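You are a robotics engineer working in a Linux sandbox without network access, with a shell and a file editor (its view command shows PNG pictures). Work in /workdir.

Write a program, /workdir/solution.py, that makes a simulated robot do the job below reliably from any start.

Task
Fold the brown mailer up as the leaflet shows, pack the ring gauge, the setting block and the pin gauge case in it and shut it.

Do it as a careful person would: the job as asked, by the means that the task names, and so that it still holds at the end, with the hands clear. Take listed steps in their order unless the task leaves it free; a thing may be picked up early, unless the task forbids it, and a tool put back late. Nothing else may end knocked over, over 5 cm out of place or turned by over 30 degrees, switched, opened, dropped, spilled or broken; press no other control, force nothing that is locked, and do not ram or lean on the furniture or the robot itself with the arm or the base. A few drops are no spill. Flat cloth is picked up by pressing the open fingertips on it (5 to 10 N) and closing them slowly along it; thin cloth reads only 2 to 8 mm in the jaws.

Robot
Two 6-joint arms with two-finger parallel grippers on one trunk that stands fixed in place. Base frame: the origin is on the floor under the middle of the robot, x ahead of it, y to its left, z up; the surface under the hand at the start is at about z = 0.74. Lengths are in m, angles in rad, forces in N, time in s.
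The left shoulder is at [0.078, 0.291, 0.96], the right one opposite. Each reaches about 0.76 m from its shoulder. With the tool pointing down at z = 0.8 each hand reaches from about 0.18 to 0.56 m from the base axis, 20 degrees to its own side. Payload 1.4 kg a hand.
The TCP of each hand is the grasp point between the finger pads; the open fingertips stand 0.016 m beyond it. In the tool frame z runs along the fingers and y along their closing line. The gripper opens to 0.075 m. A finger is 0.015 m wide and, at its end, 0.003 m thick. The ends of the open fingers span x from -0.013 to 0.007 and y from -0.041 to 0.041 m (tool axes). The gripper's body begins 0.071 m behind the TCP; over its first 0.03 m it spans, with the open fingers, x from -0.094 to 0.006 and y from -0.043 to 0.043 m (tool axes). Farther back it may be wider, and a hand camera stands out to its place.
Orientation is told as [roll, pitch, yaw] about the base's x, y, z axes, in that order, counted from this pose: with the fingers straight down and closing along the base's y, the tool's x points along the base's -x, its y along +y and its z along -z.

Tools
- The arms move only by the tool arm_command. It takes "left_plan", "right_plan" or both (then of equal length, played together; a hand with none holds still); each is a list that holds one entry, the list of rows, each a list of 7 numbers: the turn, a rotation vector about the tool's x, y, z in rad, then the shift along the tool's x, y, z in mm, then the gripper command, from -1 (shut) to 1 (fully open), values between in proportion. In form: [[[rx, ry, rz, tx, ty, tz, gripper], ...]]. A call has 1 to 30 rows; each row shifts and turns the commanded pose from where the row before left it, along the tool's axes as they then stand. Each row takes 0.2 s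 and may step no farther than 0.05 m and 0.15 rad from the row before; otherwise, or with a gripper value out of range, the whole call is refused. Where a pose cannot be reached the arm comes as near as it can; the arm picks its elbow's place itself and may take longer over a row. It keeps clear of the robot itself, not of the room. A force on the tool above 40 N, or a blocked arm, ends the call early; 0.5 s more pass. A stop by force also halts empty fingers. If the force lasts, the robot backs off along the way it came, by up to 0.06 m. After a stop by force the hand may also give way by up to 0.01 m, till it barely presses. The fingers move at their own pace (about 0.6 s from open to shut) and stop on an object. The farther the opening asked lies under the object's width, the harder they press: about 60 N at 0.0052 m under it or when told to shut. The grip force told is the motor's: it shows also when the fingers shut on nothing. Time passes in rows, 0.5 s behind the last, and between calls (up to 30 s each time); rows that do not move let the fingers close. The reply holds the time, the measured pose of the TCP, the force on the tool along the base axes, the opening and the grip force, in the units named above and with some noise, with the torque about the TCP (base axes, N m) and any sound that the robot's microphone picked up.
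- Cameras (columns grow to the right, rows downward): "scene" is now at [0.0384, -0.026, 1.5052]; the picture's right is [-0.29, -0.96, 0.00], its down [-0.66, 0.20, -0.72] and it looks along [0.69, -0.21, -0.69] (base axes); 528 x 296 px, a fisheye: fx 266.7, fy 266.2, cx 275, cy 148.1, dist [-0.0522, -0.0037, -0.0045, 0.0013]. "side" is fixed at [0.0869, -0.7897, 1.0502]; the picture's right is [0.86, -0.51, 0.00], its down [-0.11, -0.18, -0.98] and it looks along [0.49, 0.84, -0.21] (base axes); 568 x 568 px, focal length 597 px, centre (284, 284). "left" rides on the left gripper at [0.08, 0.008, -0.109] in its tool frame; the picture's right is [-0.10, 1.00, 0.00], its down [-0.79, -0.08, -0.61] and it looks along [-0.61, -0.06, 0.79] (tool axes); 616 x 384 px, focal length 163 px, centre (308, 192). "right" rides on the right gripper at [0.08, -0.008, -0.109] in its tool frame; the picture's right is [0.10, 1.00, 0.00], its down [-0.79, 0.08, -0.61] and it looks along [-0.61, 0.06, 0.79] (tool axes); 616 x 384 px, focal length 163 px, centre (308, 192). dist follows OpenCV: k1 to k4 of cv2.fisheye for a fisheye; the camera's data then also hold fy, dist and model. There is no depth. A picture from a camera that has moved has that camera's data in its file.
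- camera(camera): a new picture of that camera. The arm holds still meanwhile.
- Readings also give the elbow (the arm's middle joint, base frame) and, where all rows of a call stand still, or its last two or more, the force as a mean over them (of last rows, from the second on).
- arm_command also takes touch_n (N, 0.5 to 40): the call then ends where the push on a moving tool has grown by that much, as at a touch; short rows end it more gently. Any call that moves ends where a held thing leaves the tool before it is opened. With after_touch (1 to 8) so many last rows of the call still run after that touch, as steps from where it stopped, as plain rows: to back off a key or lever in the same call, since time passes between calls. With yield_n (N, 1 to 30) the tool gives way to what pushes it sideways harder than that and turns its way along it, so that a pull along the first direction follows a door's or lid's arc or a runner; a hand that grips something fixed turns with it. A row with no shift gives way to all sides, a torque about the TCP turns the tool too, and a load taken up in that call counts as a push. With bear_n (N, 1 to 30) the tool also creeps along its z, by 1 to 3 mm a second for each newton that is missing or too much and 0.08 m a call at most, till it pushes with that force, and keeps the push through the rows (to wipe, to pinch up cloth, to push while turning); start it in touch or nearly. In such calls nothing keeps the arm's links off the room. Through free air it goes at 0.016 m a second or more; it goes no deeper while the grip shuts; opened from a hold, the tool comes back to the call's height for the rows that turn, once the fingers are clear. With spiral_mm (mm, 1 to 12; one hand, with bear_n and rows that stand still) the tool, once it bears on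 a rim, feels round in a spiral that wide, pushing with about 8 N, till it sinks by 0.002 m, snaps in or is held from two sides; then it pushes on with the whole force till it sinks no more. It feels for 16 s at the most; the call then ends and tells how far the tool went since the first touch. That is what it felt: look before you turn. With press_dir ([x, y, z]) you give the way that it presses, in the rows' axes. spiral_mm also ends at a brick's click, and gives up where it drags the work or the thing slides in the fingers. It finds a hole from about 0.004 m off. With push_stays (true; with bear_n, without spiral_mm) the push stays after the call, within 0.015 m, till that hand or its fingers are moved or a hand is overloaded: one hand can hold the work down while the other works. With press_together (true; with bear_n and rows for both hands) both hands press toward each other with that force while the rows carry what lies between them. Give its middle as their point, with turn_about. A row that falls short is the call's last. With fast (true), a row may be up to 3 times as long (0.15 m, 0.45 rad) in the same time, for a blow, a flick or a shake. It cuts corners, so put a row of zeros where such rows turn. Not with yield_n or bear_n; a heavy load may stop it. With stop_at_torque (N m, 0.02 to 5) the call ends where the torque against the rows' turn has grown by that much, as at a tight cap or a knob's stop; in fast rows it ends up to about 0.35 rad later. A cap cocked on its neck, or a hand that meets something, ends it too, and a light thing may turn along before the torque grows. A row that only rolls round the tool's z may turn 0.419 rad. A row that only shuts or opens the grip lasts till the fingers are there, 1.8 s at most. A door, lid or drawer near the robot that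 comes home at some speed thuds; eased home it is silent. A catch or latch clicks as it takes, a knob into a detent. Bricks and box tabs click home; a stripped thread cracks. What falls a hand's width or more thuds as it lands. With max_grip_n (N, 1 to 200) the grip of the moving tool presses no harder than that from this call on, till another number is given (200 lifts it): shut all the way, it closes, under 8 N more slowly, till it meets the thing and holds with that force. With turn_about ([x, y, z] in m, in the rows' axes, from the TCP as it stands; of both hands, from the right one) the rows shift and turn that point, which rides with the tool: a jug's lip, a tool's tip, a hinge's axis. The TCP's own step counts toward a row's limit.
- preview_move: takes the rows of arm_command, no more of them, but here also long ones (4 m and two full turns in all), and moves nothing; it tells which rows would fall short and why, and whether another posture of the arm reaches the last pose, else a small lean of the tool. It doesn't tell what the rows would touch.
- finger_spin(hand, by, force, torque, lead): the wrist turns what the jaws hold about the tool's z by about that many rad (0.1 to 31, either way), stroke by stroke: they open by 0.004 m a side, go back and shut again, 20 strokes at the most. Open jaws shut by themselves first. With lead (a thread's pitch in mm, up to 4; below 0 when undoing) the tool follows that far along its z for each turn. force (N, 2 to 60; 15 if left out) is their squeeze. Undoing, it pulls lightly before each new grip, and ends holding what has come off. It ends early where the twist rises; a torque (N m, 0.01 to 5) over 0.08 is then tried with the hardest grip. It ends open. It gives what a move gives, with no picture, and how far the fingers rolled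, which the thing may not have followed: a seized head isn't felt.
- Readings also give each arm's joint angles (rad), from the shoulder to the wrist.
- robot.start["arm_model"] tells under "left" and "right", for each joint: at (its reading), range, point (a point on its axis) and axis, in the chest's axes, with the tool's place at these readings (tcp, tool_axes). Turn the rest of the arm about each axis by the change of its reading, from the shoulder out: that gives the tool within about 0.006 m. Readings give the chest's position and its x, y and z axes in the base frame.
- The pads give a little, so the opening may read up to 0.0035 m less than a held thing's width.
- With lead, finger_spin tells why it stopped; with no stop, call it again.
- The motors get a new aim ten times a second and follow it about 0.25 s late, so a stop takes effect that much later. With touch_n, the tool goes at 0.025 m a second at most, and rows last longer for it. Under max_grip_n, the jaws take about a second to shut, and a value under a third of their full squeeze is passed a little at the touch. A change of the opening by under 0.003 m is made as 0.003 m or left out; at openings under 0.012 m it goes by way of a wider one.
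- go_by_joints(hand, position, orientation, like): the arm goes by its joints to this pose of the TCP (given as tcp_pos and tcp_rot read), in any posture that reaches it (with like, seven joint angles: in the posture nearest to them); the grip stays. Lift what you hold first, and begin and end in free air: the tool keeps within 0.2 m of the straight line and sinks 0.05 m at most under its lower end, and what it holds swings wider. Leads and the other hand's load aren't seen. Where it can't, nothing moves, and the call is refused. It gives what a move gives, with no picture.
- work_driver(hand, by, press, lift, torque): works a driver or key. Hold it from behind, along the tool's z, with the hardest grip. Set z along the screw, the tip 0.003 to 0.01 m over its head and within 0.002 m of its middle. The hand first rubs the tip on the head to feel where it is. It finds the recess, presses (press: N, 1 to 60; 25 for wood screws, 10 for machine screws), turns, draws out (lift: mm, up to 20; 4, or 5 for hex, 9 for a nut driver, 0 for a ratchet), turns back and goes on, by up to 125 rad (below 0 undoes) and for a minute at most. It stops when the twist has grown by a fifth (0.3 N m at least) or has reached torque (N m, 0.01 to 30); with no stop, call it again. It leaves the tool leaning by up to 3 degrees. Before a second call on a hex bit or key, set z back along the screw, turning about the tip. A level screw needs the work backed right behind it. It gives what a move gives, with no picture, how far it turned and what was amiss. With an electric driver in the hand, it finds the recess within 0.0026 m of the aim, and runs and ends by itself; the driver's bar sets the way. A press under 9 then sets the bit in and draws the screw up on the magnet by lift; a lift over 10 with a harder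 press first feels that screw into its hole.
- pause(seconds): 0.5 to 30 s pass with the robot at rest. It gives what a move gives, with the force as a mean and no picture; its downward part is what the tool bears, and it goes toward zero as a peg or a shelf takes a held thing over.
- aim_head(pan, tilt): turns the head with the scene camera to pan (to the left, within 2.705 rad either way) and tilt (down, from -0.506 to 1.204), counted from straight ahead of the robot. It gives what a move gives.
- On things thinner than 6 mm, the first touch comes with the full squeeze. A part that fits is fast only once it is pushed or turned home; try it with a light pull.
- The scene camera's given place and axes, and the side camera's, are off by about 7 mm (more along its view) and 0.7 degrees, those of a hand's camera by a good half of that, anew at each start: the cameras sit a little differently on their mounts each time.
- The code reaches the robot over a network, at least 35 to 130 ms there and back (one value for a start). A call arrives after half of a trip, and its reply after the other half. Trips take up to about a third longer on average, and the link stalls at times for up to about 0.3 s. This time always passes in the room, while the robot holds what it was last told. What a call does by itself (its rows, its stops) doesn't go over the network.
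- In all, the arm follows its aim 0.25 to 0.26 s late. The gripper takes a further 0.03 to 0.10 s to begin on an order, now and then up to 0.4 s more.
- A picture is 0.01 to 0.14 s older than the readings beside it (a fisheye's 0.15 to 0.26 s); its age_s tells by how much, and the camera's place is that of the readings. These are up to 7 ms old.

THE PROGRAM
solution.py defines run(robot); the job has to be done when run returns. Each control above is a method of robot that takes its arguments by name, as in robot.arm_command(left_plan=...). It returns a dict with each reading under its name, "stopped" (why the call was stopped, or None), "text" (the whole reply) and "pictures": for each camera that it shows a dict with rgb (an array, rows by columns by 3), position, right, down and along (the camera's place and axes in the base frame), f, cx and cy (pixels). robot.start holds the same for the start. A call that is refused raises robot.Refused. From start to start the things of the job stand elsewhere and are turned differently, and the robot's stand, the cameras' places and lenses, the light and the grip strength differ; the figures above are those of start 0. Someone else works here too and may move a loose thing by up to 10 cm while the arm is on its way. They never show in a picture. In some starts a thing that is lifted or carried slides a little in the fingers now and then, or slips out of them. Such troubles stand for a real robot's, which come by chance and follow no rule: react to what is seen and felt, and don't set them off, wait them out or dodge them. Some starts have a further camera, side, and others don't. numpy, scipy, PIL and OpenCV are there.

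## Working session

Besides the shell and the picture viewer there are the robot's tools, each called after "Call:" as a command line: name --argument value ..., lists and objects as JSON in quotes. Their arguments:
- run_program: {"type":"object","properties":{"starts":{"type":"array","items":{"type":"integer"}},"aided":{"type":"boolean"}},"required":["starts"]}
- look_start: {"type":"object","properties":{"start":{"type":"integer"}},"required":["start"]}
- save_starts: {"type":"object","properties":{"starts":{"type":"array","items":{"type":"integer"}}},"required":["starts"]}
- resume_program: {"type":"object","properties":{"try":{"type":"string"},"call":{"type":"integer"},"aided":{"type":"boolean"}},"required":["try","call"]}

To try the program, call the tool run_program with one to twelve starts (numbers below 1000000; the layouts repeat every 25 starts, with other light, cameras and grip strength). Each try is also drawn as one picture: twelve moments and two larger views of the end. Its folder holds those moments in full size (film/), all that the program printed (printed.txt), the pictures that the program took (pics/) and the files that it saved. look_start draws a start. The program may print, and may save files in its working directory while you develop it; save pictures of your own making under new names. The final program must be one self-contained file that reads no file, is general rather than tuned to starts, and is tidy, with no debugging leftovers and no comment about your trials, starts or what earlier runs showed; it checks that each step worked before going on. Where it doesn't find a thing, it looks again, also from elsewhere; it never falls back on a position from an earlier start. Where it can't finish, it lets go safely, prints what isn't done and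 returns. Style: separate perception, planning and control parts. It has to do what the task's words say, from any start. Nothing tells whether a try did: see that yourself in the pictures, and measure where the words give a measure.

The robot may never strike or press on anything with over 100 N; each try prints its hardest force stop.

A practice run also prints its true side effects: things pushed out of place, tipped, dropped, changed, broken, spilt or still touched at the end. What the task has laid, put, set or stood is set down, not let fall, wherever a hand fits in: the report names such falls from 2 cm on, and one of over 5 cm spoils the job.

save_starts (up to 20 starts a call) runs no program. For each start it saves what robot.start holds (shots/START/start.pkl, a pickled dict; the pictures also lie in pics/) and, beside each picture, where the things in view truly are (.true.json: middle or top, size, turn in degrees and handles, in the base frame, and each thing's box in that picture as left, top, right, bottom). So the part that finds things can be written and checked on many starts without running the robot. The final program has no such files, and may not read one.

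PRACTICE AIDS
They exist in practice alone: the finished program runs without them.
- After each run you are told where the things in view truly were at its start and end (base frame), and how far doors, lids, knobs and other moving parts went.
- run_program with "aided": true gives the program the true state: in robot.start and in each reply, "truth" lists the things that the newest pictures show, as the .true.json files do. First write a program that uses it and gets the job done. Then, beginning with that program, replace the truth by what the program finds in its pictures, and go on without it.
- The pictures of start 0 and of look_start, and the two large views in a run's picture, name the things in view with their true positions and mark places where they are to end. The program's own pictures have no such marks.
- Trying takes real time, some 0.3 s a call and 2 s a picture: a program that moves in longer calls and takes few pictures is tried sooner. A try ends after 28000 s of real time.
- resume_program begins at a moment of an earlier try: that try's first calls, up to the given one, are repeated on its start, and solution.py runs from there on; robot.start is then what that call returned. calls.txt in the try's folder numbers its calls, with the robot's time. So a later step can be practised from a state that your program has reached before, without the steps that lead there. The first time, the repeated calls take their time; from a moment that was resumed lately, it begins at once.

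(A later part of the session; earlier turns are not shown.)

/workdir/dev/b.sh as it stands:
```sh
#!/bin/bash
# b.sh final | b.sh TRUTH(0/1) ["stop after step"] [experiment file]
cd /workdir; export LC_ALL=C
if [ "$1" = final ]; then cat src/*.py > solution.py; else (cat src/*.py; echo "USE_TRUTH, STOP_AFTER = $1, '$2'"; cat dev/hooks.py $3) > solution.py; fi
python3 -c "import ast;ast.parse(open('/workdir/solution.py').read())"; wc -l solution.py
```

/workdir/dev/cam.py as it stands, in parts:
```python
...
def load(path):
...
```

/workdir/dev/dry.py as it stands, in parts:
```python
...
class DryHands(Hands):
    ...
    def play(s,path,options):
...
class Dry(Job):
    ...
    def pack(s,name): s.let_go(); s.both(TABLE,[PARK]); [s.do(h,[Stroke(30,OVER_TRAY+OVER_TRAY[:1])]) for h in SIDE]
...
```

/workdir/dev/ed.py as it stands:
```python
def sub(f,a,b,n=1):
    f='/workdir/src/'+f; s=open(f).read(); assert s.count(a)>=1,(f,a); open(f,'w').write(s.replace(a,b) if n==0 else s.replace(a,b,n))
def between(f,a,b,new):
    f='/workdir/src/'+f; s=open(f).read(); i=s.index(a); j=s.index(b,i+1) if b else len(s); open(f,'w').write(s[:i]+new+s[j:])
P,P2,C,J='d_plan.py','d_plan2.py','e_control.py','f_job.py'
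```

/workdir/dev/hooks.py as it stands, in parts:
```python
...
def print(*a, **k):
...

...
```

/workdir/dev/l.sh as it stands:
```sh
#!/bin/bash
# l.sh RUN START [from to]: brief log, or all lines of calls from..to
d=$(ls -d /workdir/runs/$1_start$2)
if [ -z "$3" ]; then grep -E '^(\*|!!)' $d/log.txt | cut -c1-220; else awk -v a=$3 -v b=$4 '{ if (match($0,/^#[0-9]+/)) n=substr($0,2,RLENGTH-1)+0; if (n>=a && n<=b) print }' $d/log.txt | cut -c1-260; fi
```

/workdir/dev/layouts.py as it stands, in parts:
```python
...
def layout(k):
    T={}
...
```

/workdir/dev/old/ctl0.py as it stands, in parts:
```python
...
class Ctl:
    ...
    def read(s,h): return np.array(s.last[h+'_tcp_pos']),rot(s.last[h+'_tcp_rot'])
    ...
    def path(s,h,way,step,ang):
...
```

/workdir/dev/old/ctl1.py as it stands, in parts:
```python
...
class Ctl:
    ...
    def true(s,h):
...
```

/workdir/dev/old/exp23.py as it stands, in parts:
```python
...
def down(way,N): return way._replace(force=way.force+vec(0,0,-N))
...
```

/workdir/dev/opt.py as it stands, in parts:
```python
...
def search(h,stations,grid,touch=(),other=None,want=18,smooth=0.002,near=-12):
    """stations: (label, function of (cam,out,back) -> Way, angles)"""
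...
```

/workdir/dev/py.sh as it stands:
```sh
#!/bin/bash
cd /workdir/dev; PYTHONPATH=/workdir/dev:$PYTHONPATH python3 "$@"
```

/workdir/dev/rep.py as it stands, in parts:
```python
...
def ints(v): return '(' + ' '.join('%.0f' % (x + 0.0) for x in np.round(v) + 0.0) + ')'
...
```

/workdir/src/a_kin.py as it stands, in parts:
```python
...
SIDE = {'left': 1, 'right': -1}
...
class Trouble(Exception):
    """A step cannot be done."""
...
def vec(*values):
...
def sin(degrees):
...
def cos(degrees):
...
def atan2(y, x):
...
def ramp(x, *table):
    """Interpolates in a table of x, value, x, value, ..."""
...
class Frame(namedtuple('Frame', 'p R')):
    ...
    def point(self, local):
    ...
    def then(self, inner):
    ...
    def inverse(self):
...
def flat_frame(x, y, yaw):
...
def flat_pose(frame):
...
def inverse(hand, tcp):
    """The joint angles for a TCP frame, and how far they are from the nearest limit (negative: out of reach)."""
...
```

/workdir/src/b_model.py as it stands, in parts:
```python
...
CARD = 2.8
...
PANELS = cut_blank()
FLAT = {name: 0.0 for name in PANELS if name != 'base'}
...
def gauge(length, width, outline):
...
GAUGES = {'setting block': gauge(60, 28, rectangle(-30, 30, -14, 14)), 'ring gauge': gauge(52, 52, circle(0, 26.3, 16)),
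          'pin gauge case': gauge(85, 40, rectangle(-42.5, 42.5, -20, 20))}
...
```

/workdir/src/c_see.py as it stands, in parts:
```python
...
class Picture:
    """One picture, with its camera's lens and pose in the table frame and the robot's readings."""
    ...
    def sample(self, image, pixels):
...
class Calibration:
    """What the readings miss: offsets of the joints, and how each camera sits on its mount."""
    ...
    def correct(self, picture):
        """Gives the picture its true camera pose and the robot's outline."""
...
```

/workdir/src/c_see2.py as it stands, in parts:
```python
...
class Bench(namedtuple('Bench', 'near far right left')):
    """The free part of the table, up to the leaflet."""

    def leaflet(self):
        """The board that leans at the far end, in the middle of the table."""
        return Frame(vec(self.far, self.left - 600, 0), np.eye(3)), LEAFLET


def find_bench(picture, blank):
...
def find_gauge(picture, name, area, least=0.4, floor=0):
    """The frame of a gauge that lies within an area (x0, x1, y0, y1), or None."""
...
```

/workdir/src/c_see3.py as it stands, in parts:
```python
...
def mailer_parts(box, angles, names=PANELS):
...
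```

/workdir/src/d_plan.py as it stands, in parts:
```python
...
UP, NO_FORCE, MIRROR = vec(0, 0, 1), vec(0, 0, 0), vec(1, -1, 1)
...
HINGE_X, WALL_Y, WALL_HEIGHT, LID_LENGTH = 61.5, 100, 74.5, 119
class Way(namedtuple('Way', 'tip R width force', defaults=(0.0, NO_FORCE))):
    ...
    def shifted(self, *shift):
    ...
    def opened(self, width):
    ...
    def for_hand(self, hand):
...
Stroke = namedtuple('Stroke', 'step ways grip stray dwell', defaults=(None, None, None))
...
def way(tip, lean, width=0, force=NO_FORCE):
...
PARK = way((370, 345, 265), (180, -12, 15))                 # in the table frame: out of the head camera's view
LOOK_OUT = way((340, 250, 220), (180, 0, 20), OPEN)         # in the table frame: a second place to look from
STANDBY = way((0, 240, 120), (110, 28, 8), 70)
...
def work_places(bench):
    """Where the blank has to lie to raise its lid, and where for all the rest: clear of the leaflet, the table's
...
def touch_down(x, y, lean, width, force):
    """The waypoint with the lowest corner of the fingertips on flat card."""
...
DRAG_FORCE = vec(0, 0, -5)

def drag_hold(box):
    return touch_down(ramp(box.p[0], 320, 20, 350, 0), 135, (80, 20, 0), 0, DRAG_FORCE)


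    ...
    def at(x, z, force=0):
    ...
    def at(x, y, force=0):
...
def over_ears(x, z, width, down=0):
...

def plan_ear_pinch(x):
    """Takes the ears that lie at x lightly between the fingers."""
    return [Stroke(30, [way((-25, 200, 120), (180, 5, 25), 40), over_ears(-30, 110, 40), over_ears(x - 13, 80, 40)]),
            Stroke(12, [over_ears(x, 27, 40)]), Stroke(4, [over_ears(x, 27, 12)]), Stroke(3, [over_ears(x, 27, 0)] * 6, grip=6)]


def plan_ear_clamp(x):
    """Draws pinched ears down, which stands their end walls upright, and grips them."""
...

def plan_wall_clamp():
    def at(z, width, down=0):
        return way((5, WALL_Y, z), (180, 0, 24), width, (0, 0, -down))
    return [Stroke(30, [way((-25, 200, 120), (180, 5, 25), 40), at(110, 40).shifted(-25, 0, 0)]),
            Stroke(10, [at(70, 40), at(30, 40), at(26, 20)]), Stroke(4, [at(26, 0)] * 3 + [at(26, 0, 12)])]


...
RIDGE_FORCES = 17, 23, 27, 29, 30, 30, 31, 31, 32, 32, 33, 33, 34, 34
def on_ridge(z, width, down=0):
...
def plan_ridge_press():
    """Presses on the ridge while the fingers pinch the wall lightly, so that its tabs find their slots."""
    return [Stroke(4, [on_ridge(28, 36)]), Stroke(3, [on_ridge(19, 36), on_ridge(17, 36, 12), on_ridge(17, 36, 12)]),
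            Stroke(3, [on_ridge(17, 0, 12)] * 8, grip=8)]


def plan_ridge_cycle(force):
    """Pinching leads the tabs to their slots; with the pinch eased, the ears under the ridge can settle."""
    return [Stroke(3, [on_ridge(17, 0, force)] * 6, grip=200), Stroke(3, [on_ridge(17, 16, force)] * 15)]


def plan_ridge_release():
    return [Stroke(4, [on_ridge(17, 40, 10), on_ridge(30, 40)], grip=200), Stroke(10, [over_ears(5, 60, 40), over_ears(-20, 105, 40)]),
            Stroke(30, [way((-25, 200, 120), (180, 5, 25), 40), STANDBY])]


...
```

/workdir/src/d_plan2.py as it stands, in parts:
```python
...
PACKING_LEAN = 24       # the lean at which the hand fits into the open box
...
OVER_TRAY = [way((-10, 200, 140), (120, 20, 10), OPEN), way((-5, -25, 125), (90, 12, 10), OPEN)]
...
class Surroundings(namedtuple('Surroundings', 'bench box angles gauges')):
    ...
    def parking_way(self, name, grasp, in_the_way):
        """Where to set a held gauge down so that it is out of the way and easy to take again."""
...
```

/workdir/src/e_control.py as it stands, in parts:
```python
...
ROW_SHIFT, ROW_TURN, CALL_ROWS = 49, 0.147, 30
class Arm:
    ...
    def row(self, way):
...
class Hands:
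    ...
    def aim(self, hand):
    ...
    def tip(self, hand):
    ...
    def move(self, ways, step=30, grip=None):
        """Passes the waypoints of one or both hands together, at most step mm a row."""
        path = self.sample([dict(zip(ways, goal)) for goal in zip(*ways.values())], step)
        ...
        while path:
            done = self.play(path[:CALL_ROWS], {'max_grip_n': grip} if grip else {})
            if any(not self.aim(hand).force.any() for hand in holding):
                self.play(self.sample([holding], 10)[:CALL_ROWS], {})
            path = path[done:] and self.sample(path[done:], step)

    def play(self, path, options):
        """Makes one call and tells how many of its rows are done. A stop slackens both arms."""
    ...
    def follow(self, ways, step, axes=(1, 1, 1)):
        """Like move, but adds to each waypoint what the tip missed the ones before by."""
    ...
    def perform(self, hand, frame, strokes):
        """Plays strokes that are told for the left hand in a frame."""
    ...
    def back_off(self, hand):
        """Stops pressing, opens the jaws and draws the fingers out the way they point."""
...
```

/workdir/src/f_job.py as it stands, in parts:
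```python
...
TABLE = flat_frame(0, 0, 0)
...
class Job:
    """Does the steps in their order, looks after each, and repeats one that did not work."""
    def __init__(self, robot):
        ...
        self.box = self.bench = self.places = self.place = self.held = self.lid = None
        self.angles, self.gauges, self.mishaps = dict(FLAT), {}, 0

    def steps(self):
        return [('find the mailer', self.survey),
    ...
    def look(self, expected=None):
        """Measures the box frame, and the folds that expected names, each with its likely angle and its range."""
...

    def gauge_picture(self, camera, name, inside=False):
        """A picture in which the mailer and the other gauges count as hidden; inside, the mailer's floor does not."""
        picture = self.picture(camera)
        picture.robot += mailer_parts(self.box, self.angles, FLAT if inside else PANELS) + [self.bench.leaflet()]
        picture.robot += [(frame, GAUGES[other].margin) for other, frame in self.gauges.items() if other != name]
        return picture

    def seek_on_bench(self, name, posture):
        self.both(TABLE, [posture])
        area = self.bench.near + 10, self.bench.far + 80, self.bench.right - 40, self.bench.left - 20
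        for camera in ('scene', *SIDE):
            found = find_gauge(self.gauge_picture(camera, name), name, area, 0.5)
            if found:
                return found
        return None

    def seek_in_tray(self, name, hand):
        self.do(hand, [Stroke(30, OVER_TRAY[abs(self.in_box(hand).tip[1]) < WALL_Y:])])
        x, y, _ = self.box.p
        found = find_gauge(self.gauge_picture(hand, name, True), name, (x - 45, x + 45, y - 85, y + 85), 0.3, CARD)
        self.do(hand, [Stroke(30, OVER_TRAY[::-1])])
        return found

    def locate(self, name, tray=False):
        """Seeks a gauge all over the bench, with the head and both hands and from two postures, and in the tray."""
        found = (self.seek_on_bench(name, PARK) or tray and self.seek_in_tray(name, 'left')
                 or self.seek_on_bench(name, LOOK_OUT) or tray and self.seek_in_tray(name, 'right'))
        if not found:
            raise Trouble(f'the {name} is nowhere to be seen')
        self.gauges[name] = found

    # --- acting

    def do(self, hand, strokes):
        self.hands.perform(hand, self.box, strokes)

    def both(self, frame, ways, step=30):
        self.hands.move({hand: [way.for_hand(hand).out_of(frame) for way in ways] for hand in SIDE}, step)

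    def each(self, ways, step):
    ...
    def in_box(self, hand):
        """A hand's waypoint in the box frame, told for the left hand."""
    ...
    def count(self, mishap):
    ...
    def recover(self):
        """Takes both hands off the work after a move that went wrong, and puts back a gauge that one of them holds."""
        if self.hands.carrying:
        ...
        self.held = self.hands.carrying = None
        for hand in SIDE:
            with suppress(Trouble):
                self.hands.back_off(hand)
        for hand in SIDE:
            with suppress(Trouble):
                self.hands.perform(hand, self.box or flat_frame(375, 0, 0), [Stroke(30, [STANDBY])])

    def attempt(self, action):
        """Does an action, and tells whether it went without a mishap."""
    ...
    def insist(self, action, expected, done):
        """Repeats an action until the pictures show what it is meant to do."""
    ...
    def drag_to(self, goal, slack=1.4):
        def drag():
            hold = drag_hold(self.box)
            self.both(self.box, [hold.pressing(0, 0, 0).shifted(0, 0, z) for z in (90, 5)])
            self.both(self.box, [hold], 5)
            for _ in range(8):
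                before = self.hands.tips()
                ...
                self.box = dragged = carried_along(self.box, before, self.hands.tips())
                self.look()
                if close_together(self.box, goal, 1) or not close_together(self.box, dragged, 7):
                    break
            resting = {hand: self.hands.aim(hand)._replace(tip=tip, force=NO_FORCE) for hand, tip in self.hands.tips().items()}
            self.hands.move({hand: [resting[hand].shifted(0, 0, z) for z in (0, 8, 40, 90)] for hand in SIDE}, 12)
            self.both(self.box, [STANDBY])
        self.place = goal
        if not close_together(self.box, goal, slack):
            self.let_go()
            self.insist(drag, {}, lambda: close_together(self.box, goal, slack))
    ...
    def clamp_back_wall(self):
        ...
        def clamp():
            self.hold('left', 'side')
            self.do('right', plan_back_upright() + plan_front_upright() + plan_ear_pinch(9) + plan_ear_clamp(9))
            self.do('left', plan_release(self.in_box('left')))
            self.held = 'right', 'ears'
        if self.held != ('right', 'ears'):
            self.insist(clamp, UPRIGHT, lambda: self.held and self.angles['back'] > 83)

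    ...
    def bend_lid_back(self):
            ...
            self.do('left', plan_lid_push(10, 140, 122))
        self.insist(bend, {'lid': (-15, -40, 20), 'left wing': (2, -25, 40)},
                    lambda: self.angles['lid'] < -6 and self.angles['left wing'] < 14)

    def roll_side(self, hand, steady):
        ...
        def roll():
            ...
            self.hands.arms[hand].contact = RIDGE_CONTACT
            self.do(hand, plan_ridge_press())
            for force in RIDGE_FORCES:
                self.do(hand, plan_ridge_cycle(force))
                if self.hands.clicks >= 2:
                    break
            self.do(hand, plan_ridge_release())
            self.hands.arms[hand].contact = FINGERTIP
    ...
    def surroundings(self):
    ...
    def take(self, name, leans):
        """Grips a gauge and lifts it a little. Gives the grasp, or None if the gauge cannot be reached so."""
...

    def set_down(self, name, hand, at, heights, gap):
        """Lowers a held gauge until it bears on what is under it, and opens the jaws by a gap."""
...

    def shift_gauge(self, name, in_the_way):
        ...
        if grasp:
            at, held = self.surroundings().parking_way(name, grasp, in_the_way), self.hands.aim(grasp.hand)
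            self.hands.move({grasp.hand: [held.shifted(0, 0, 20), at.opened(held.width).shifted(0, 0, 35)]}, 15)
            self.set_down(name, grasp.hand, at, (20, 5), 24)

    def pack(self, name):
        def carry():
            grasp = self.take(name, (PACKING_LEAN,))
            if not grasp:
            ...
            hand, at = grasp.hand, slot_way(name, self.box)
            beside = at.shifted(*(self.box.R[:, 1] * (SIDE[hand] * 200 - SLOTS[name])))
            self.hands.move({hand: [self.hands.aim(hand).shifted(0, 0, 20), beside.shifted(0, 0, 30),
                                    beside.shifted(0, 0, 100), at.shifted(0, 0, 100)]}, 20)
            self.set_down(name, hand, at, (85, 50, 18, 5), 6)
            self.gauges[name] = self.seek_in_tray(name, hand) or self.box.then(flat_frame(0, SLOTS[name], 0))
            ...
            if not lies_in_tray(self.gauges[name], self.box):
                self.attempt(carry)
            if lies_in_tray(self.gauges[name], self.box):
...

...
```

```bash
cd /workdir && for r in 110_start29 110_start31 110_start34 110_start39 106_start1 106_start5 106_start7 106_start18; do echo == $r; awk '/== stand the back/{k=1} /== lock the/{k=0} k' runs/$r/log.txt | grep -E -e "r4 \(9 -98 11\)" -e "l1[0-9] \(1[12][02] " -e "look" -e "\(30 1" | cut -c1-150; done
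```

```text
== 110_start29
#240 | r4 (9 -98 11) e(-5 -6 3) F(-3 -2 20) w3
* look #245 2s box (377 -1 1) err(1 2 0) F=87/89 B=89/92 Lw=32/23
#247 | l12 (110 142 125) e(7 6 4) F(-4 1 0) w0   >> F=90 Lw=-37 Lid=-3 box=(380 0 0)
#248 | l8 (30 142 125) e(2 8 1) F(4 -1 -2) w0   >> Lw=4
#251 | l13 (122 10 140) e(-4 -4 -4) F(-5 1 2) w0   >> F=91 Rfe=87 Rbe=88 Lid=-42 box=(392 5 -5)
#252 | l10 (30 10 140) e(1 -1 0) F(0 1 0) w0   >> Lid=-19
* look #256 2s box (391 5 -5) err(1 3 0) Lid=-15/-19? Lw=2/2
== 110_start31
#230 | r4 (9 -98 11) e(-7 -5 -6) F(-1 0 13) w2
* look #235 2s box (376 1 0) err(1 1 1) F=84/87 B=91/92
#237 | l12 (110 142 125) e(6 4 4) F(-3 2 0) w0   >> Rbe=90 Lid=-3 Lw=-40
#238 | l8 (30 142 125) e(3 6 3) F(4 1 -2) w0   >> Lw=32
#241 | l13 (122 10 140) e(-2 -6 -1) F(-4 -2 2) w0   >> Lid=-44 box=(378 0 0)
#242 | l10 (30 10 140) e(-1 -2 0) F(2 -2 -1) w0   >> Lid=-20
* look #246 2s box (378 0 0) err(1 1 0) Lid=-18/-20? Lw=2/4
== 110_start34
#254 | r4 (9 -98 11) e(-8 -7 -5) F(-3 -2 16) w2   >> Rfe=90 Rbe=90
* look #259 2s box (375 -1 0) err(3 1 0) F=86/86 B=89/92 Lfe=101/92? Lbe=101/92? Lw=39/19
#261 | l12 (110 142 125) e(6 8 2) F(-5 1 0) w0   >> Lw=-34 Lid=-3 box=(377 0 -1)
#262 | l8 (30 142 125) e(2 5 2) F(2 -2 -1) w0   >> Lw=2
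#265 | l13 (122 10 140) e(-6 -4 -6) F(-6 1 0) w0   >> Rfe=89 Lid=-47 box=(381 1 -2)
#266 | l10 (30 10 140) e(1 0 2) F(3 -2 -2) w0   >> Lid=-22
* look #270 3s box (381 1 -2) err(1 1 0) Lid=-16/-22? Lfe=101/92? Lbe=101/92? Lw=-1/2
== 110_start39
#252 | r4 (9 -98 11) e(-8 -5 -5) F(0 0 14) w2   >> Rbe=90
* look #257 2s box (390 -2 2) err(-1 0 0) F=84/86 B=91/92 Lfe=108/92? Lw=41/28
#259 | l12 (110 142 125) e(8 5 5) F(-3 2 0) w0   >> Lid=-2 Lw=-42 box=(391 -2 2)
#260 | l8 (30 142 125) e(3 8 2) F(3 1 -2) w0   >> Lw=34 box=(391 -2 1)
#263 | l13 (122 10 140) e(-1 -7 0) F(-5 0 0) w0   >> Lid=-43 box=(393 -2 0)
#264 | l10 (30 10 140) e(4 -3 4) F(2 -3 -2) w0   >> Lid=-19
* look #268 2s box (393 -2 0) err(1 1 1) Lid=-17/-19? Lfe=108/92? Lw=0/4
== 106_start1
#263 | r4 (9 -98 11) e(-10 -6 -5) F(-3 -2 17) w2   >> Rfe=90
* look #268 2s box (383 1 1) err(2 1 0) F=79/80 B=92/92 Lfe=102/91? Lw=33/19
#270 | l12 (110 142 125) e(3 7 1) F(-4 1 0) w0   >> Lid=-2 Lw=-36 box=(384 1 1)
#271 | l8 (30 142 125) e(-1 9 1) F(2 1 -1) w0   >> Lw=29
#274 | l13 (122 10 140) e(-6 -4 -2) F(-7 2 2) w0   >> Rfe=89 Lid=-44 box=(386 2 0)
#275 | l10 (30 10 140) e(0 -1 4) F(3 -1 -1) w0   >> Lid=-20
* look #279 3s box (386 2 0) err(0 1 0) Lid=-20/-20? Lfe=102/91? Lw=1/3
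== 106_start5
#258 | r4 (9 -98 11) e(-6 -3 -6) F(0 -1 12) w2
* look #263 2s box (380 -72 1) err(0 0 0) F=79/81 B=92/92 Lfe=103/93?
#265 | l12 (110 142 125) e(4 10 -1) F(-5 2 1) w0   >> Lid=-3 Lw=-33 box=(381 -72 0)
#266 | l8 (30 142 125) e(1 9 -2) F(2 2 -1) w0   >> Lw=29
#269 | l13 (122 10 140) e(-6 -4 -3) F(-5 1 2) w0   >> Lid=-45 box=(384 -72 -1)
#270 | l10 (30 10 140) e(0 -2 -1) F(3 -2 -2) w0   >> Ri=0 Lid=-20
* look #274 3s box (383 -72 -1) err(2 0 1) Lid=-18/-20? Lfe=103/93? Lw=3/3
== 106_start7
#246 | r4 (9 -98 11) e(-10 -6 -5) F(-2 -1 17) w2
* look #251 2s box (379 0 1) err(1 1 0) F=79/80 B=93/92 Lfe=113/91? Lw=32/19
#253 | l12 (110 142 125) e(5 4 5) F(-4 2 1) w0   >> Lw=-41 Lid=-3
#254 | l8 (30 142 125) e(2 9 2) F(3 2 0) w0   >> Lw=29
#257 | l13 (122 10 140) e(-3 -4 0) F(-5 1 2) w0   >> Lid=-48 box=(380 0 0)
#258 | l10 (30 10 140) e(0 1 -1) F(4 -3 -2) w0   >> Lid=-22
* look #262 3s box (380 1 0) err(1 -1 0) Lid=-23/-22? Lfe=113/91? Lw=1/3
== 106_start18
#258 | r4 (9 -98 11) e(-8 -7 -6) F(-2 0 14) w2   >> B=92 Rbe=90 Rfe=90
* look #263 3s box (375 0 0) err(1 1 0) F=80/80 B=87/92 Lw=30/19
#265 | l12 (110 142 125) e(5 8 4) F(-1 1 -1) w0   >> Lw=-36 Lid=-3 box=(376 1 -1)
#266 | l8 (30 142 125) e(1 10 1) F(2 -2 -1) w0   >> Lw=8
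#269 | l13 (122 10 140) e(-7 -3 -4) F(-5 1 2) w0   >> Lid=-45 box=(377 1 -2)
#270 | l10 (30 10 140) e(-2 3 -1) F(1 -1 -2) w0   >> Lid=-20 box=(377 1 -1)
* look #274 3s box (377 1 -1) err(0 1 -1) Lid=-12/-20? Lw=3/3
```

```bash
cd /workdir && PYTHONPATH=dev python3 - <<'EOF'
from ed import *
# ear clamp
between(P, 'def plan_ear_pinch(x):', 'def plan_wall_clamp', '''def plan_ear_clamp():
    """Pinches the back ear lightly and draws it down, which stands the back wall upright; then grips it."""
    x = 15
    held = over_ears(x, 11, 0).pressing(-2, 0, -14)
    return [Stroke(30, [way((-25, 200, 120), (180, 5, 25), 40), over_ears(-30, 110, 40), over_ears(x - 15, 80, 40)]),
            Stroke(12, [over_ears(x, 27, 40)]), Stroke(4, [over_ears(x, 27, 12)]), Stroke(3, [over_ears(x, 27, 0)] * 6, grip=6),
            Stroke(3, [over_ears(x, 14, 0, 3), over_ears(x, 11, 0, 7), over_ears(x, 11, 0, 11)]), Stroke(3, [held] * 4, grip=200)]


''')
sub(J, "plan_ear_pinch(9) + plan_ear_clamp(9)", "plan_ear_clamp()")
sub(J, '''        if self.held != ('right', 'ears'):
            self.insist(clamp''', '''        if self.held != ('right', 'ears') or self.angles['back'] < 83:
            self.insist(clamp''')
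sub(J, '''        self.insist(bend, {'lid': (-15, -40, 20), 'left wing': (2, -25, 40)},
                    lambda: self.angles['lid'] < -6 and self.angles['left wing'] < 14)''',
'''        self.insist(bend, {'back': (91, 60, 95), 'lid': (-15, -30, 20), 'left wing': (2, -25, 40)},
                    lambda: self.angles['back'] > 83 and self.angles['lid'] < -6 and self.angles['left wing'] < 14)''')
# ridge
sub(P, '''    """Presses on the ridge while the fingers pinch the wall lightly, so that its tabs find their slots."""
    return [Stroke(4, [on_ridge(28, 36)]), Stroke(3, [on_ridge(19, 36), on_ridge(17, 36, 12), on_ridge(17, 36, 12)]),
            Stroke(3, [on_ridge(17, 0, 12)] * 8, grip=8)]''',
'''    """Presses on the ridge while the fingers close slowly on the wall."""
    return [Stroke(4, [on_ridge(28, 36)]), Stroke(3, [on_ridge(19, 36), on_ridge(17, 36, 12), on_ridge(17, 36, 12)]),
            Stroke(2, [on_ridge(17, width, 12) for width in (32, 28, 28, 24, 24, 20, 20, 16, 16, 12, 12, 0, 0)])]''')
sub(P, "return [Stroke(3, [on_ridge(17, 0, force)] * 6, grip=200), Stroke(3, [on_ridge(17, 16, force)] * 15)]",
       "return [Stroke(3, [on_ridge(17, 0, force)] * 6), Stroke(3, [on_ridge(17, 16, force)] * 15)]")
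sub(P, "return [Stroke(4, [on_ridge(17, 40, 10), on_ridge(30, 40)], grip=200),", "return [Stroke(4, [on_ridge(17, 40, 10), on_ridge(30, 40)]),")
sub(J, '''            self.do(hand, plan_ridge_press())
            for force in RIDGE_FORCES:
                self.do(hand, plan_ridge_cycle(force))
                if self.hands.clicks >= 2:
                    break
''', '''            pressing = False
            for force in RIDGE_FORCES:
                try:
                    self.do(hand, ([] if pressing else plan_ridge_press()) + plan_ridge_cycle(force))
                    pressing = True
                except Mishap as mishap:
                    self.count(mishap)
                    pressing = False
                if self.hands.clicks >= 2:
                    break
''')
# holder is pressed on again after any stop
sub(C, '''            done = self.play(path[:CALL_ROWS], {'max_grip_n': grip} if grip else {})
            if any(not self.aim(hand).force.any() for hand in holding):
                self.play(self.sample([holding], 10)[:CALL_ROWS], {})
''', '''            try:
                done = self.play(path[:CALL_ROWS], {'max_grip_n': grip} if grip else {})
            finally:
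                if any(not self.aim(hand).force.any() for hand in holding):
                    self.play(self.sample([holding], 10)[:CALL_ROWS], {})
''')
sub(C, '''"""Passes the waypoints of one or both hands together, at most step mm a row."""''',
 '''"""Passes the waypoints of one or both hands together, at most step mm a row. The other hand keeps pressing."""''')
sub(J, '''        for hand in SIDE:
            with suppress(Trouble):
                self.hands.back_off(hand)
        for hand in SIDE:
            with suppress(Trouble):
                self.hands.perform(hand, self.box or flat_frame(375, 0, 0), [Stroke(30, [STANDBY])])
''', '''        x, y, _ = self.box.p if self.box else (0, 0, 0)
        for hand in sorted(SIDE, key=lambda hand: self.hands.aim(hand).force.any()):
            with suppress(Trouble):
                self.hands.back_off(hand)
            with suppress(Trouble):
                self.hands.perform(hand, flat_frame(max(x, 300), y, 0), [Stroke(30, [STANDBY])])
''')
sub(J, '''"""Takes both hands off the work after a move that went wrong, and puts back a gauge that one of them holds."""''',
'''"""Puts back a held gauge and takes both hands off the work, last the one that holds the mailer down."""''')
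sub(J, '''        self.both(self.box, [STANDBY])
        self.look()

    # --- folding''', '''        self.look()

    # --- folding''')
# dragging with hands that stay square to the robot
sub(J, '''            hold = drag_hold(self.box)
            self.both(self.box, [hold.pressing(0, 0, 0).shifted(0, 0, z) for z in (90, 5)])
            self.both(self.box, [hold], 5)
''', '''            holds = {hand: drag_hold(hand, self.box) for hand in SIDE}
            self.hands.move({hand: [hold.pressing(0, 0, 0).shifted(0, 0, z) for z in (90, 5)] for hand, hold in holds.items()})
            self.hands.move({hand: [hold] for hand, hold in holds.items()}, 5)
''')
sub(J, '''for hand in SIDE}, 12)
            self.both(self.box, [STANDBY])''', '''for hand in SIDE}, 12)
            self.both(goal, [STANDBY])''')
sub(P, '''def drag_hold(box):
    return touch_down(ramp(box.p[0], 320, 20, 350, 0), 135, (80, 20, 0), 0, DRAG_FORCE)
''', '''def drag_hold(hand, box):
    """Where a hand presses on the blank to drag it, in the table frame."""
    hold = touch_down(ramp(box.p[0], 320, 20, 350, 0), 135, (80, 20, 0), 0, DRAG_FORCE).for_hand(hand)
    return hold._replace(tip=box.point(hold.tip))
''')
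# seeking gauges
between(J, '    def gauge_picture', '    # --- acting', '''    def gauge_picture(self, camera, name, inside=False):
        """A picture in which the mailer and the other gauges count as hidden; inside, the mailer's floor does not."""
        picture = self.picture(camera)
        picture.robot += mailer_parts(self.box, self.angles, FLAT if inside else PANELS) + [self.bench.leaflet()]
        picture.robot += [(frame, GAUGES[other].margin) for other, frame in self.gauges.items() if other != name]
        return picture

    def seek_on_bench(self, name, posture, camera, passed_over=()):
        self.attempt(lambda: self.both(TABLE, [posture]))
        picture = self.gauge_picture(camera, name)
        picture.robot += [(frame, GAUGES[name].margin) for frame in passed_over]
        return find_gauge(picture, name, self.bench.area(), 0.5)

    def seek_in_tray(self, name, hand):
        self.do(hand, [Stroke(30, OVER_TRAY if abs(self.in_box(hand).tip[1]) > WALL_Y else OVER_TRAY[1:])])
        x, y, _ = self.box.p
        found = find_gauge(self.gauge_picture(hand, name, True), name, (x - 45, x + 45, y - 85, y + 85), 0.3, CARD)
        self.do(hand, [Stroke(30, OVER_TRAY[::-1])])
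        return found

    def sightings(self, name, tray):
        """What one view after another finds of a gauge. The hands' far views come last, and tell each place once."""
        for posture, hand in zip((PARK, LOOK_OUT), SIDE):
            yield self.seek_on_bench(name, posture, 'scene')
            yield tray and self.seek_in_tray(name, hand)
        for posture, hand in product((PARK, LOOK_OUT), SIDE):
            found = self.seek_on_bench(name, posture, hand, self.glimpses[name])
            self.glimpses[name] += [found] if found else []
            yield found

    def locate(self, name, tray=False):
        """Seeks a gauge all over the bench, and in the tray if there is one."""
        found = next(filter(None, self.sightings(name, tray)), None)
        if not found:
            raise Trouble(f'the {name} is nowhere to be seen')
        self.gauges[name] = found

''')
sub(J, '''        self.angles, self.gauges, self.mishaps = dict(FLAT), {}, 0
''', '''        self.angles, self.gauges, self.mishaps = dict(FLAT), {}, 0
        self.glimpses = {name: [] for name in GAUGES}
''')
sub('c_see2.py', '''    def leaflet(self):''', '''    def area(self):
        """Where the middle of a gauge may lie."""
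        return self.near + 10, self.far + 80, self.right - 40, self.left - 20

    def leaflet(self):''')
# carrying clear of the other gauges
sub(J, '''            self.hands.move({grasp.hand: [held.shifted(0, 0, 20), at.opened(held.width).shifted(0, 0, 35)]}, 15)
''', '''            self.carry(grasp, [at.shifted(0, 0, CARRY_HEIGHT)])
''')
sub(J, '''            at, held = self.surroundings().parking_way(name, grasp, in_the_way), self.hands.aim(grasp.hand)
''', '''            at = self.surroundings().parking_way(name, grasp, in_the_way)
''')
sub(J, '''    def set_down(self, name''', '''    def carry(self, grasp, ways):
        """Lifts a gripped gauge just clear of the others and takes it through some waypoints."""
        hand, width = grasp.hand, self.hands.aim(grasp.hand).width
        self.hands.follow({hand: [grasp.way.opened(width).shifted(0, 0, CARRY_HEIGHT)] * 2}, 10, UP)
        sag = self.hands.aim(hand).tip[2] - self.hands.tip(hand)[2]
        self.hands.move({hand: [way.opened(width).shifted(0, 0, sag) for way in ways]}, 15)

    def set_down(self, name''')
sub(J, '''            self.hands.move({hand: [self.hands.aim(hand).shifted(0, 0, 20), beside.shifted(0, 0, 30),
                                    beside.shifted(0, 0, 100), at.shifted(0, 0, 100)]}, 20)
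''', '''            self.carry(grasp, [beside.shifted(0, 0, CARRY_HEIGHT), beside.shifted(0, 0, 95), at.shifted(0, 0, 95)])
''')
sub(J, '''        def carry():
            grasp = self.take(name, (PACKING_LEAN,))''', '''        def put_in():
            grasp = self.take(name, (PACKING_LEAN,))''')
sub(J, "self.attempt(carry)", "self.attempt(put_in)")
sub(P2, '''SLOTS = ''', '''CARRY_HEIGHT = 30       # clear of the other gauges
SLOTS = ''')
EOF
grep -n "let_go()" src/f_job.py; dev/l.sh 106 5 355 400 | cut -c1-150
```

```text
111:            self.let_go()
184:            self.let_go()
255:            self.let_go()
301:            self.let_go()
411:        self.let_go()
431:            self.let_go()
456:        self.let_go()
#355 | l3 (5 -6 68) e(-6 4 -10) F(0 1 0) w28   >> setting=(384 -71 44 178 2)
#356 | l4 (6 -8 38) e(-6 5 -11) F(0 0 -1) w28   >> setting=(385 -71 14 179 2)
#357 | l2 (6 -9 25) e(-7 5 -8) F(-3 2 2) w28   >> setting=(385 -71 4 179 2)
#358 | l2 (6 -9 20) e(-7 6 -3) F(-1 0 7) w28
#359 | l6 (-1 -3 18) e(-3 1 -4) F(0 0 0) w34   >> setting=(387 -70 3 179 0)
#360 | l11 (-1 -3 123) e(-2 1 -3) F(0 1 -2) w34
#362 | l7 (0 200 120) e(-2 2 0) F(4 -4 0) w60
* PRINT setting block [ 4. -2.  3.]
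* == pack the ring gauge (resume at 362; 860 s real)
#363 | l9 (-34 413 265) e(-3 1 -1) F(-3 1 -3) w0 | r9 (-10 -277 265) e(3 2 1) F(-1 0 -1) w0
* locate ring gauge (347 292 0) err (-4 -3 21)
#365 | l9 (-68 359 64) e(-5 0 -4) F(1 1 3) w75
#367 | l3 (-82 358 131) e(-1 0 1) F(-1 1 -3) w75
#368 | l10 (-70 353 64) e(-4 1 -4) F(1 0 1) w75
#370 | l3 (-66 358 36) e(-5 1 -4) F(-1 0 2) w75
#371 | l3 (-57 361 16) e(-4 0 -3) F(-1 0 1) w75
#372 | l1 (-57 361 10) e(-5 1 -4) F(-2 0 2) w75
#373 | l9 (-57 361 22) e(-4 0 -2) F(1 0 -2) w51   >> ring=(349 296 14 -20 0)
#374 | l22 (0 47 110) e(-6 2 -8) F(-4 5 -2) w51   >> ring=(386 -20 88 -62 8)
#375 | l2 (0 47 95) e(-6 2 -9) F(0 -1 0) w51   >> ring=(385 -20 72 -62 8)
#376 | l3 (5 46 67) e(-5 4 -9) F(0 -1 0) w51   >> ring=(390 -19 44 -62 8)
#377 | l4 (5 43 37) e(-6 4 -9) F(0 0 -1) w51   >> ring=(391 -21 14 -62 8)
#378 | l2 (6 43 24) e(-6 4 -3) F(2 -1 4) w51   >> ring=(391 -20 6 -62 8)
#379 | l2 (6 43 19) e(-6 4 1) F(-3 3 9) w51
#380 | l5 (-1 47 20) e(-1 0 -3) F(3 -3 -1) w58   >> setting=(387 -72 3 179 0) ring=(391 -20 3 -62 0)
#381 | l11 (-1 47 125) e(-1 1 -1) F(0 1 -1) w58   >> ring=(391 -19 3 -62 0)
#383 | l6 (0 200 120) e(-1 2 -2) F(4 -3 1) w58
* PRINT ring gauge None
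* == pack the pin gauge case (resume at 383; 886 s real)
#384 | l9 (-34 413 265) e(-2 2 3) F(-4 0 -2) w0 | r9 (-10 -277 265) e(3 2 1) F(-1 0 -1) w0
* locate pin gauge case (275 -492 19) err (3 1 -1)
#386 | r11 (-111 -431 64) e(0 3 -2) F(0 -1 2) w70
#388 | r3 (-103 -431 36) e(-1 3 -2) F(0 -1 2) w70
#389 | r3 (-97 -431 14) e(-3 5 -3) F(-1 0 1) w70
#390 | r1 (-96 -434 10) e(-1 4 -3) F(-2 3 2) w70
#391 | r9 (-96 -434 22) e(0 2 0) F(-1 0 -3) w39   >> pin=(273 -496 15 21 0)
#392 | r26 (0 -50 110) e(-1 1 -2) F(-3 -4 -2) w39   >> pin=(384 -120 101 -1 7)
#393 | r2 (0 -50 95) e(-2 1 -3) F(1 -1 -1) w39   >> pin=(383 -119 84 -1 7)
#394 | r4 (2 -51 62) e(-3 -1 -3) F(2 0 0) w39   >> pin=(383 -120 52 -1 7)
#395 | r4 (2 -50 31) e(-3 -2 -3) F(0 0 1) w39   >> pin=(384 -120 21 -1 7)
#396 | r2 (3 -49 17) e(-4 -1 -3) F(-1 0 0) w39   >> pin=(384 -120 8 -1 7)
#397 | r2 (3 -49 12) e(-4 -2 0) F(-2 0 6) w39   >> pin=(384 -120 6 -1 7)
#398 | r5 (-2 -50 13) e(-1 1 0) F(2 0 -1) w46   >> pin=(385 -120 3 -1 0)
#399 | r11 (-2 -50 118) e(0 1 3) F(0 -1 -2) w46
```

```bash
cd /workdir && PYTHONPATH=dev python3 - <<'EOF'
from ed import *
sub(J, "SIDE[hand] * 200 - SLOTS[name]", "SIDE[hand] * 215 - SLOTS[name]")
EOF
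cat > dev/benches.py <<'EOF'
from rep import *
import json
from layouts import layout
out={}
for k in range(25):
    S=pickle.load(open(f'/workdir/shots/{k}/start.pkl','rb')); cal=Calibration(); p=cal.correct(Picture('scene',S['pictures']['scene'],S))
    o,yaw,T=layout(k); box=flat_frame(o[0]*1000,o[1]*1000,np.degrees(yaw)); b=find_bench(p,box)
    items={n:(T[n]['centre'][0]*1000,T[n]['centre'][1]*1000,T[n]['yaw']) for n in GAUGES if n in T}
    logs=[m.group(1) for f in glob.glob('/workdir/runs/*/log.txt') if int(f.split('start')[1].split('/')[0])%25==k for m in [re.search(r'bench (\(.*?\))',open(f).read())] if m]
    print(k,ints(flat_pose(box)),ints(b),logs[-1:],*[ints(v) for v in items.values()]); out[k]=(tuple(flat_pose(box)),tuple(b),items)
pickle.dump(out,open('benches.pkl','wb'))
EOF
dev/py.sh benches.py
```

```text
0 (406 -30 22) (256 344 -258 292) ['(248 736 -574 526)'] (338 319 -43) (526 323 -11) (623 -304 59)
1 (306 0 -18) (208 428 -476 522) ['(208 640 -559 562)'] (501 241 -22) (392 327 -48) (315 -308 179)
2 (390 31 2) (252 463 -307 578) ['(248 736 -570 570)'] (535 274 149) (727 368 -105) (511 -377 -105)
3 (349 -5 -8) (220 335 -385 461) ['(208 688 -573 542)'] (506 159 115) (485 338 -25) (476 -406 40)
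4 (376 -2 8) (212 384 -458 502) ['(208 680 -558 563)'] (438 394 144) (260 260 -92) (447 -426 -156)
5 (328 -159 17) (212 360 -463 403) ['(208 648 -570 430)'] (552 188 -123) (256 138 -80) (271 -491 21)
6 (417 23 -13) (260 436 -190 534) ['(248 732 -582 534)'] (592 166 -156) (493 340 89) (382 -516 33)
7 (375 -25 11) (264 370 -354 514) ['(244 736 -574 578)'] (659 227 126) (448 342 -44) (626 -335 -178)
8 (291 31 -21) (208 388 -235 466) ['(208 644 -538 542)'] (495 388 28) (487 234 -138) (470 -290 159)
9 (318 57 -6) (212 401 -234 322) ['(208 644 -570 570)'] (521 230 -82) (341 346 -25) (502 -295 153)
10 (293 13 -14) (204 445 -332 562) [] (461 264 -179) (480 149 -7) (285 -409 144)
11 (269 -123 9) (200 372 -490 331) [] (534 247 56) (284 201 103) (467 -393 156)
12 (433 38 -1) (260 434 -130 574) [] (329 373 63) (609 238 157) (402 -363 -133)
13 (347 -122 31) (204 500 -314 106) [] (577 155 -33) (390 222 10) (522 -357 54)
14 (433 25 -6) (312 390 -358 427) ['(308 796 -570 585)'] (663 247 -171) (622 319 59) (735 -171 7)
15 (351 -77 -7) (256 440 -260 462) [] (526 120 124) (504 277 -145) (555 -375 104)
16 (319 -98 7) (212 356 -522 369) [] (594 107 158) (524 288 7) (521 -351 -48)
17 (283 -13 -24) (146 420 -230 174) [] (477 145 6) (468 212 99) (487 -472 177)
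18 (253 26 -6) (208 376 -346 518) ['(208 572 -574 582)'] (383 268 110) (449 208 -2) (441 -376 38)
19 (288 -125 -4) (220 360 -506 248) [] (433 211 20) (483 92 23) (445 -594 -13)
20 (426 -46 -1) (256 751 -638 590) [] (466 324 -71) (549 441 -99) (500 -381 76)
21 (297 47 -4) (204 392 -154 462) [] (522 422 168) (275 379 48) (458 -261 -111)
22 (369 27 3) (232 431 -146 200) [] (262 249 6) (666 331 120) (513 -418 -114)
23 (363 -85 26) (212 504 -334 534) [] (493 252 -77) (329 267 -50) (323 -384 -92)
24 (438 -43 -32) (256 675 -294 526) [] (509 366 -125) (644 222 23) (510 -505 159)
```

```bash
cd /workdir && cat > dev/dry2.py <<'EOF'
"""Dry check of the gauge handling and the dragging on all layouts."""
src=open('dry.py').read().split("PANELS_TOO=")[0]; exec(src)
from types import SimpleNamespace
PANELS_TOO=True
B=pickle.load(open('benches.pkl','rb'))
def find_gauge(p,name,*a,**k): return job.true[name]
DryHands.grips=lambda *a:True
class D2(Dry):
    clear_table=Job.clear_table; pack=Job.pack
    def picture(s,c): return SimpleNamespace(robot=[])
    def take(s,name,leans):
        g=s.g=super().take(name,leans); print('   take',name[:4],ints(flat_pose(s.box.inverse().then(s.true[name]))),g and (g.hand,g.lean,g.shift)) if not g or V else 0; return g
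    def set_down(s,name,hand,at,*a):
        super().set_down(name,hand,at,*a); y=at.R[:,1]; h=atan2(y[1],y[0])-90; s.true[name]=flat_frame(*(at.tip[:2]+s.g.shift*vec(cos(h),sin(h))),h)
        if V: print('   put',name[:4],ints(flat_pose(s.true[name])))
V='v' in sys.argv
for k in [int(a) for a in sys.argv[1:] if a.isdigit()] or range(25):
    pose,_,items=B[k]
    logs=[m.group(1) for f in sorted(glob.glob('/workdir/runs/*/log.txt')) if int(f.split('start')[1].split('/')[0])%25==k for m in [re.search(r'bench \((.*?)\)',open(f).read())] if m]
    near=max(204,pose[0]-165); left=np.clip(pose[1]+550,430,590)
    bench=Bench(*map(float,logs[-1].split())) if logs else Bench(near,pose[0]+335,left-1150,left)
    job=D2(Fake); job.hands=DryHands(Fake,job.calibration); job.hands.job=job; job.hands.pts={}; job.hands.n=0
    job.bench=bench; job.places=work_places(bench); job.box=flat_frame(*pose); job.true={n:flat_frame(*v) for n,v in items.items()}
    print('== layout',k,'' if logs else '(guessed)')
    try:
        job.tag='park'; PANELS_TOO=False; job.both(TABLE,[PARK]); PANELS_TOO=True; job.tag='clear'; job.clear_table(); job.tag='drag'; PANELS_TOO=False; job.drag_to(job.places[0]); PANELS_TOO=True
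        job.box=job.place=job.places[1]; job.angles={n:90 for n in FLAT}; job.angles.update({'lid':-20,'tuck':0,'left wing':2,'right wing':0})
        for n in GAUGES: job.tag='pack '+n[:4]; job.pack(n)
    except Trouble as t: print('   TROUBLE',t)
EOF
time dev/py.sh dry2.py 2>&1 | cut -c1-190 > /tmp/d2.txt; wc /tmp/d2.txt; head -70 /tmp/d2.txt
```

```text
  89 1027 4617 /tmp/d2.txt
== layout 0 
  1 park [10] l(109 361 265) r(-152 -278 265) : wall l -11@0(-92 57 -55)
  75 pack ring [5] l(0 47 11) : Lt l -2@4(7 51 -53); Li l -2@4(7 51 -53)
   take pin  (248 -304 59) None
== layout 1 
  86 pack ring [5] l(0 47 11) : Lt l -2@4(7 51 -53); Li l -2@4(7 51 -53)
== layout 2 
   take ring (352 368 -105) None
  74 pack ring [5] l(0 47 11) : Lt l -2@4(7 51 -53); Li l -2@4(7 51 -53)
== layout 3 
  71 pack ring [5] l(0 47 11) : Lt l -2@4(7 51 -53); Li l -2@4(7 51 -53)
== layout 4 
  59 pack ring [5] l(0 47 11) : Lt l -2@4(7 51 -53); Li l -2@4(7 51 -53)
== layout 5 
  1 park [10] l(184 471 265) r(-12 -190 265) : wall l -107@0(-92 57 -55)
  73 pack ring [5] l(0 47 11) : Lt l -2@4(7 51 -53); Li l -2@4(7 51 -53)
  78 pack pin  [11] r(-115 -425 64) : beam r -15@10(80 -5 -116)
  79 pack pin  [3] r(-110 -423 36) : beam r -15@0(80 -5 -116)
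  80 pack pin  [3] r(-104 -421 13) : beam r -15@0(80 -5 -116)
  81 pack pin  [1] r(-104 -421 7) : beam r -15@0(68 -2 -126)
  82 pack pin  [9] r(-104 -421 19) : beam r -15@0(68 -2 -126)
  83 pack pin  [2] r(-104 -421 37) : beam r -15@0(80 -5 -116)
  84 pack pin  [1] r(-104 -421 37) : beam r -15@0(80 -5 -116)
  85 pack pin  [30] r(0 -80 105) : beam r -15@0(80 -5 -116)
== layout 6 
  1 park [10] l(-120 303 265) r(39 -369 265) : wall l -3@0(-92 57 -55)
  60 pack ring [5] l(0 47 11) : Lt l -2@4(7 51 -53); Li l -2@4(7 51 -53)
== layout 7 
  59 pack ring [5] l(0 47 11) : Lt l -2@4(7 51 -53); Li l -2@4(7 51 -53)
== layout 8 
  73 pack ring [5] l(0 47 11) : Lt l -2@4(7 51 -53); Li l -2@4(7 51 -53)
== layout 9 
  72 pack ring [5] l(0 47 11) : Lt l -2@4(7 51 -53); Li l -2@4(7 51 -53)
== layout 10 (guessed)
  72 pack ring [5] l(0 47 11) : Lt l -2@4(7 51 -53); Li l -2@4(7 51 -53)
   take pin  (-90 -409 144) None
== layout 11 (guessed)
  1 park [10] l(176 445 265) r(63 -235 265) : wall l -107@0(-92 57 -55)
  86 pack ring [5] l(0 47 11) : Lt l -2@4(7 51 -53); Li l -2@4(7 51 -53)
== layout 12 (guessed)
  61 pack ring [5] l(0 47 11) : Lt l -2@4(7 51 -53); Li l -2@4(7 51 -53)
== layout 13 (guessed)
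  1 park [10] l(259 390 265) r(-94 -203 265) : wall l -107@0(-92 57 -55)
  87 pack ring [5] l(0 47 11) : Lt l -2@4(7 51 -53); Li l -2@4(7 51 -53)
== layout 14 
  61 pack ring [5] l(0 47 11) : Lt l -2@4(7 51 -53); Li l -2@4(7 51 -53)
   take pin  (357 -171 7) None
   take pin  (280 -250 5) None
== layout 15 (guessed)
  1 park [10] l(-35 421 265) r(53 -263 265) : wall l -65@0(-92 57 -55)
  86 pack ring [5] l(0 47 11) : Lt l -2@4(7 51 -53); Li l -2@4(7 51 -53)
== layout 16 (guessed)
  1 park [10] l(105 433 265) r(20 -252 265) : wall l -85@0(-92 57 -55)
  87 pack ring [5] l(0 47 11) : Lt l -2@4(7 51 -53); Li l -2@4(7 51 -53)
== layout 17 (guessed)
  1 park [10] l(-68 363 265) r(216 -267 265) : wall l -1@0(-92 57 -55)
  72 pack ring [5] l(0 47 11) : Lt l -2@4(7 51 -53); Li l -2@4(7 51 -53)
== layout 18 
  72 pack ring [5] l(0 47 11) : Lt l -2@4(7 51 -53); Li l -2@4(7 51 -53)
== layout 19 (guessed)
  1 park [10] l(53 474 265) r(96 -215 265) : wall l -107@0(-92 57 -55)
  73 pack ring [5] l(0 47 11) : Lt l -2@4(7 51 -53); Li l -2@4(7 51 -53)
== layout 20 (guessed)
  1 park [10] l(-63 390 265) r(-51 -300 265) : wall l -34@0(-92 57 -55)
  47 pack ring [11] l(162 441 64) : wall l -8@10(-92 60 -55)
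  48 pack ring [3] l(168 441 36) : wall l -8@2(-92 60 -55)
  49 pack ring [3] l(174 441 13) : wall l -9@2(-92 60 -55)
  50 pack ring [1] l(174 441 7) : wall l -9@0(-92 60 -55)
  51 pack ring [9] l(174 441 19) : wall l -5@0(-92 57 -55)
  61 pack ring [5] l(0 47 11) : Lt l -2@4(7 51 -53); Li l -2@4(7 51 -53)
real	2m4.678s
user	2m3.638s
sys	0m1.198s
```

```bash
cd /workdir && tail -n +71 /tmp/d2.txt | grep -v -e "Lt l -2" -e park; dev/py.sh dry.py 736 248 570 2>&1 | cut -c1-200 | tail -30; dev/b.sh 0; grep "resume at" runs/110_start{29,34}/log.txt | tail -20 | cut -c1-120
```

```text
== layout 21 (guessed)
  45 pack ring [13] l(-108 389 64) : beam l -11@12(97 -20 -115)
  46 pack ring [3] l(-104 384 36) : beam l -9@0(97 -20 -115)
  47 pack ring [3] l(-100 379 13) : beam l -6@0(97 -20 -115)
  48 pack ring [1] l(-100 379 7) : beam l -1@0(88 -20 -128)
  49 pack ring [9] l(-100 379 19) : beam l -2@8(95 -20 -118)
  50 pack ring [2] l(-100 379 37) : beam l -3@1(97 -20 -115)
  51 pack ring [1] l(-100 379 37) : beam l -3@0(97 -20 -115)
  52 pack ring [30] l(0 47 105) : beam l -2@0(97 -20 -115)
== layout 22 (guessed)
   take ring (291 331 120) None
== layout 23 (guessed)
== layout 24 (guessed)
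places (335 0 0) (375 0 0)
  57 raise the back wall [15] l(180 205 75) : ROW -1@0
calls 259
2042 solution.py
runs/110_start29/log.txt:* == crease the back wall (resume at 163; 299 s real)
runs/110_start29/log.txt:* == fold the left ears in (resume at 177; 347 s real)
runs/110_start29/log.txt:* == fold the right ears in (resume at 199; 420 s real)
runs/110_start29/log.txt:* == stand the back wall upright (resume at 226; 504 s real)
runs/110_start29/log.txt:* == bend the lid out of the way (resume at 245; 554 s real)
runs/110_start29/log.txt:* == lock the left side wall (resume at 256; 591 s real)
runs/110_start29/log.txt:* == lock the right side wall (resume at 302; 728 s real)
runs/110_start29/log.txt:* == pack the setting block (resume at 333; 860 s real)
runs/110_start34/log.txt:* == find the mailer (resume at 0; 0 s real)
runs/110_start34/log.txt:* == clear the gauges out of the way (resume at 43; 61 s real)
runs/110_start34/log.txt:* == raise the back wall (resume at 79; 104 s real)
runs/110_start34/log.txt:* == raise the front wall (resume at 131; 228 s real)
runs/110_start34/log.txt:* == crease the back wall (resume at 177; 314 s real)
runs/110_start34/log.txt:* == fold the left ears in (resume at 191; 363 s real)
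runs/110_start34/log.txt:* == fold the right ears in (resume at 213; 444 s real)
runs/110_start34/log.txt:* == stand the back wall upright (resume at 240; 523 s real)
runs/110_start34/log.txt:* == bend the lid out of the way (resume at 259; 573 s real)
runs/110_start34/log.txt:* == lock the left side wall (resume at 270; 613 s real)
runs/110_start34/log.txt:* == lock the right side wall (resume at 303; 714 s real)
runs/110_start34/log.txt:* == pack the setting block (resume at 334; 841 s real)
```

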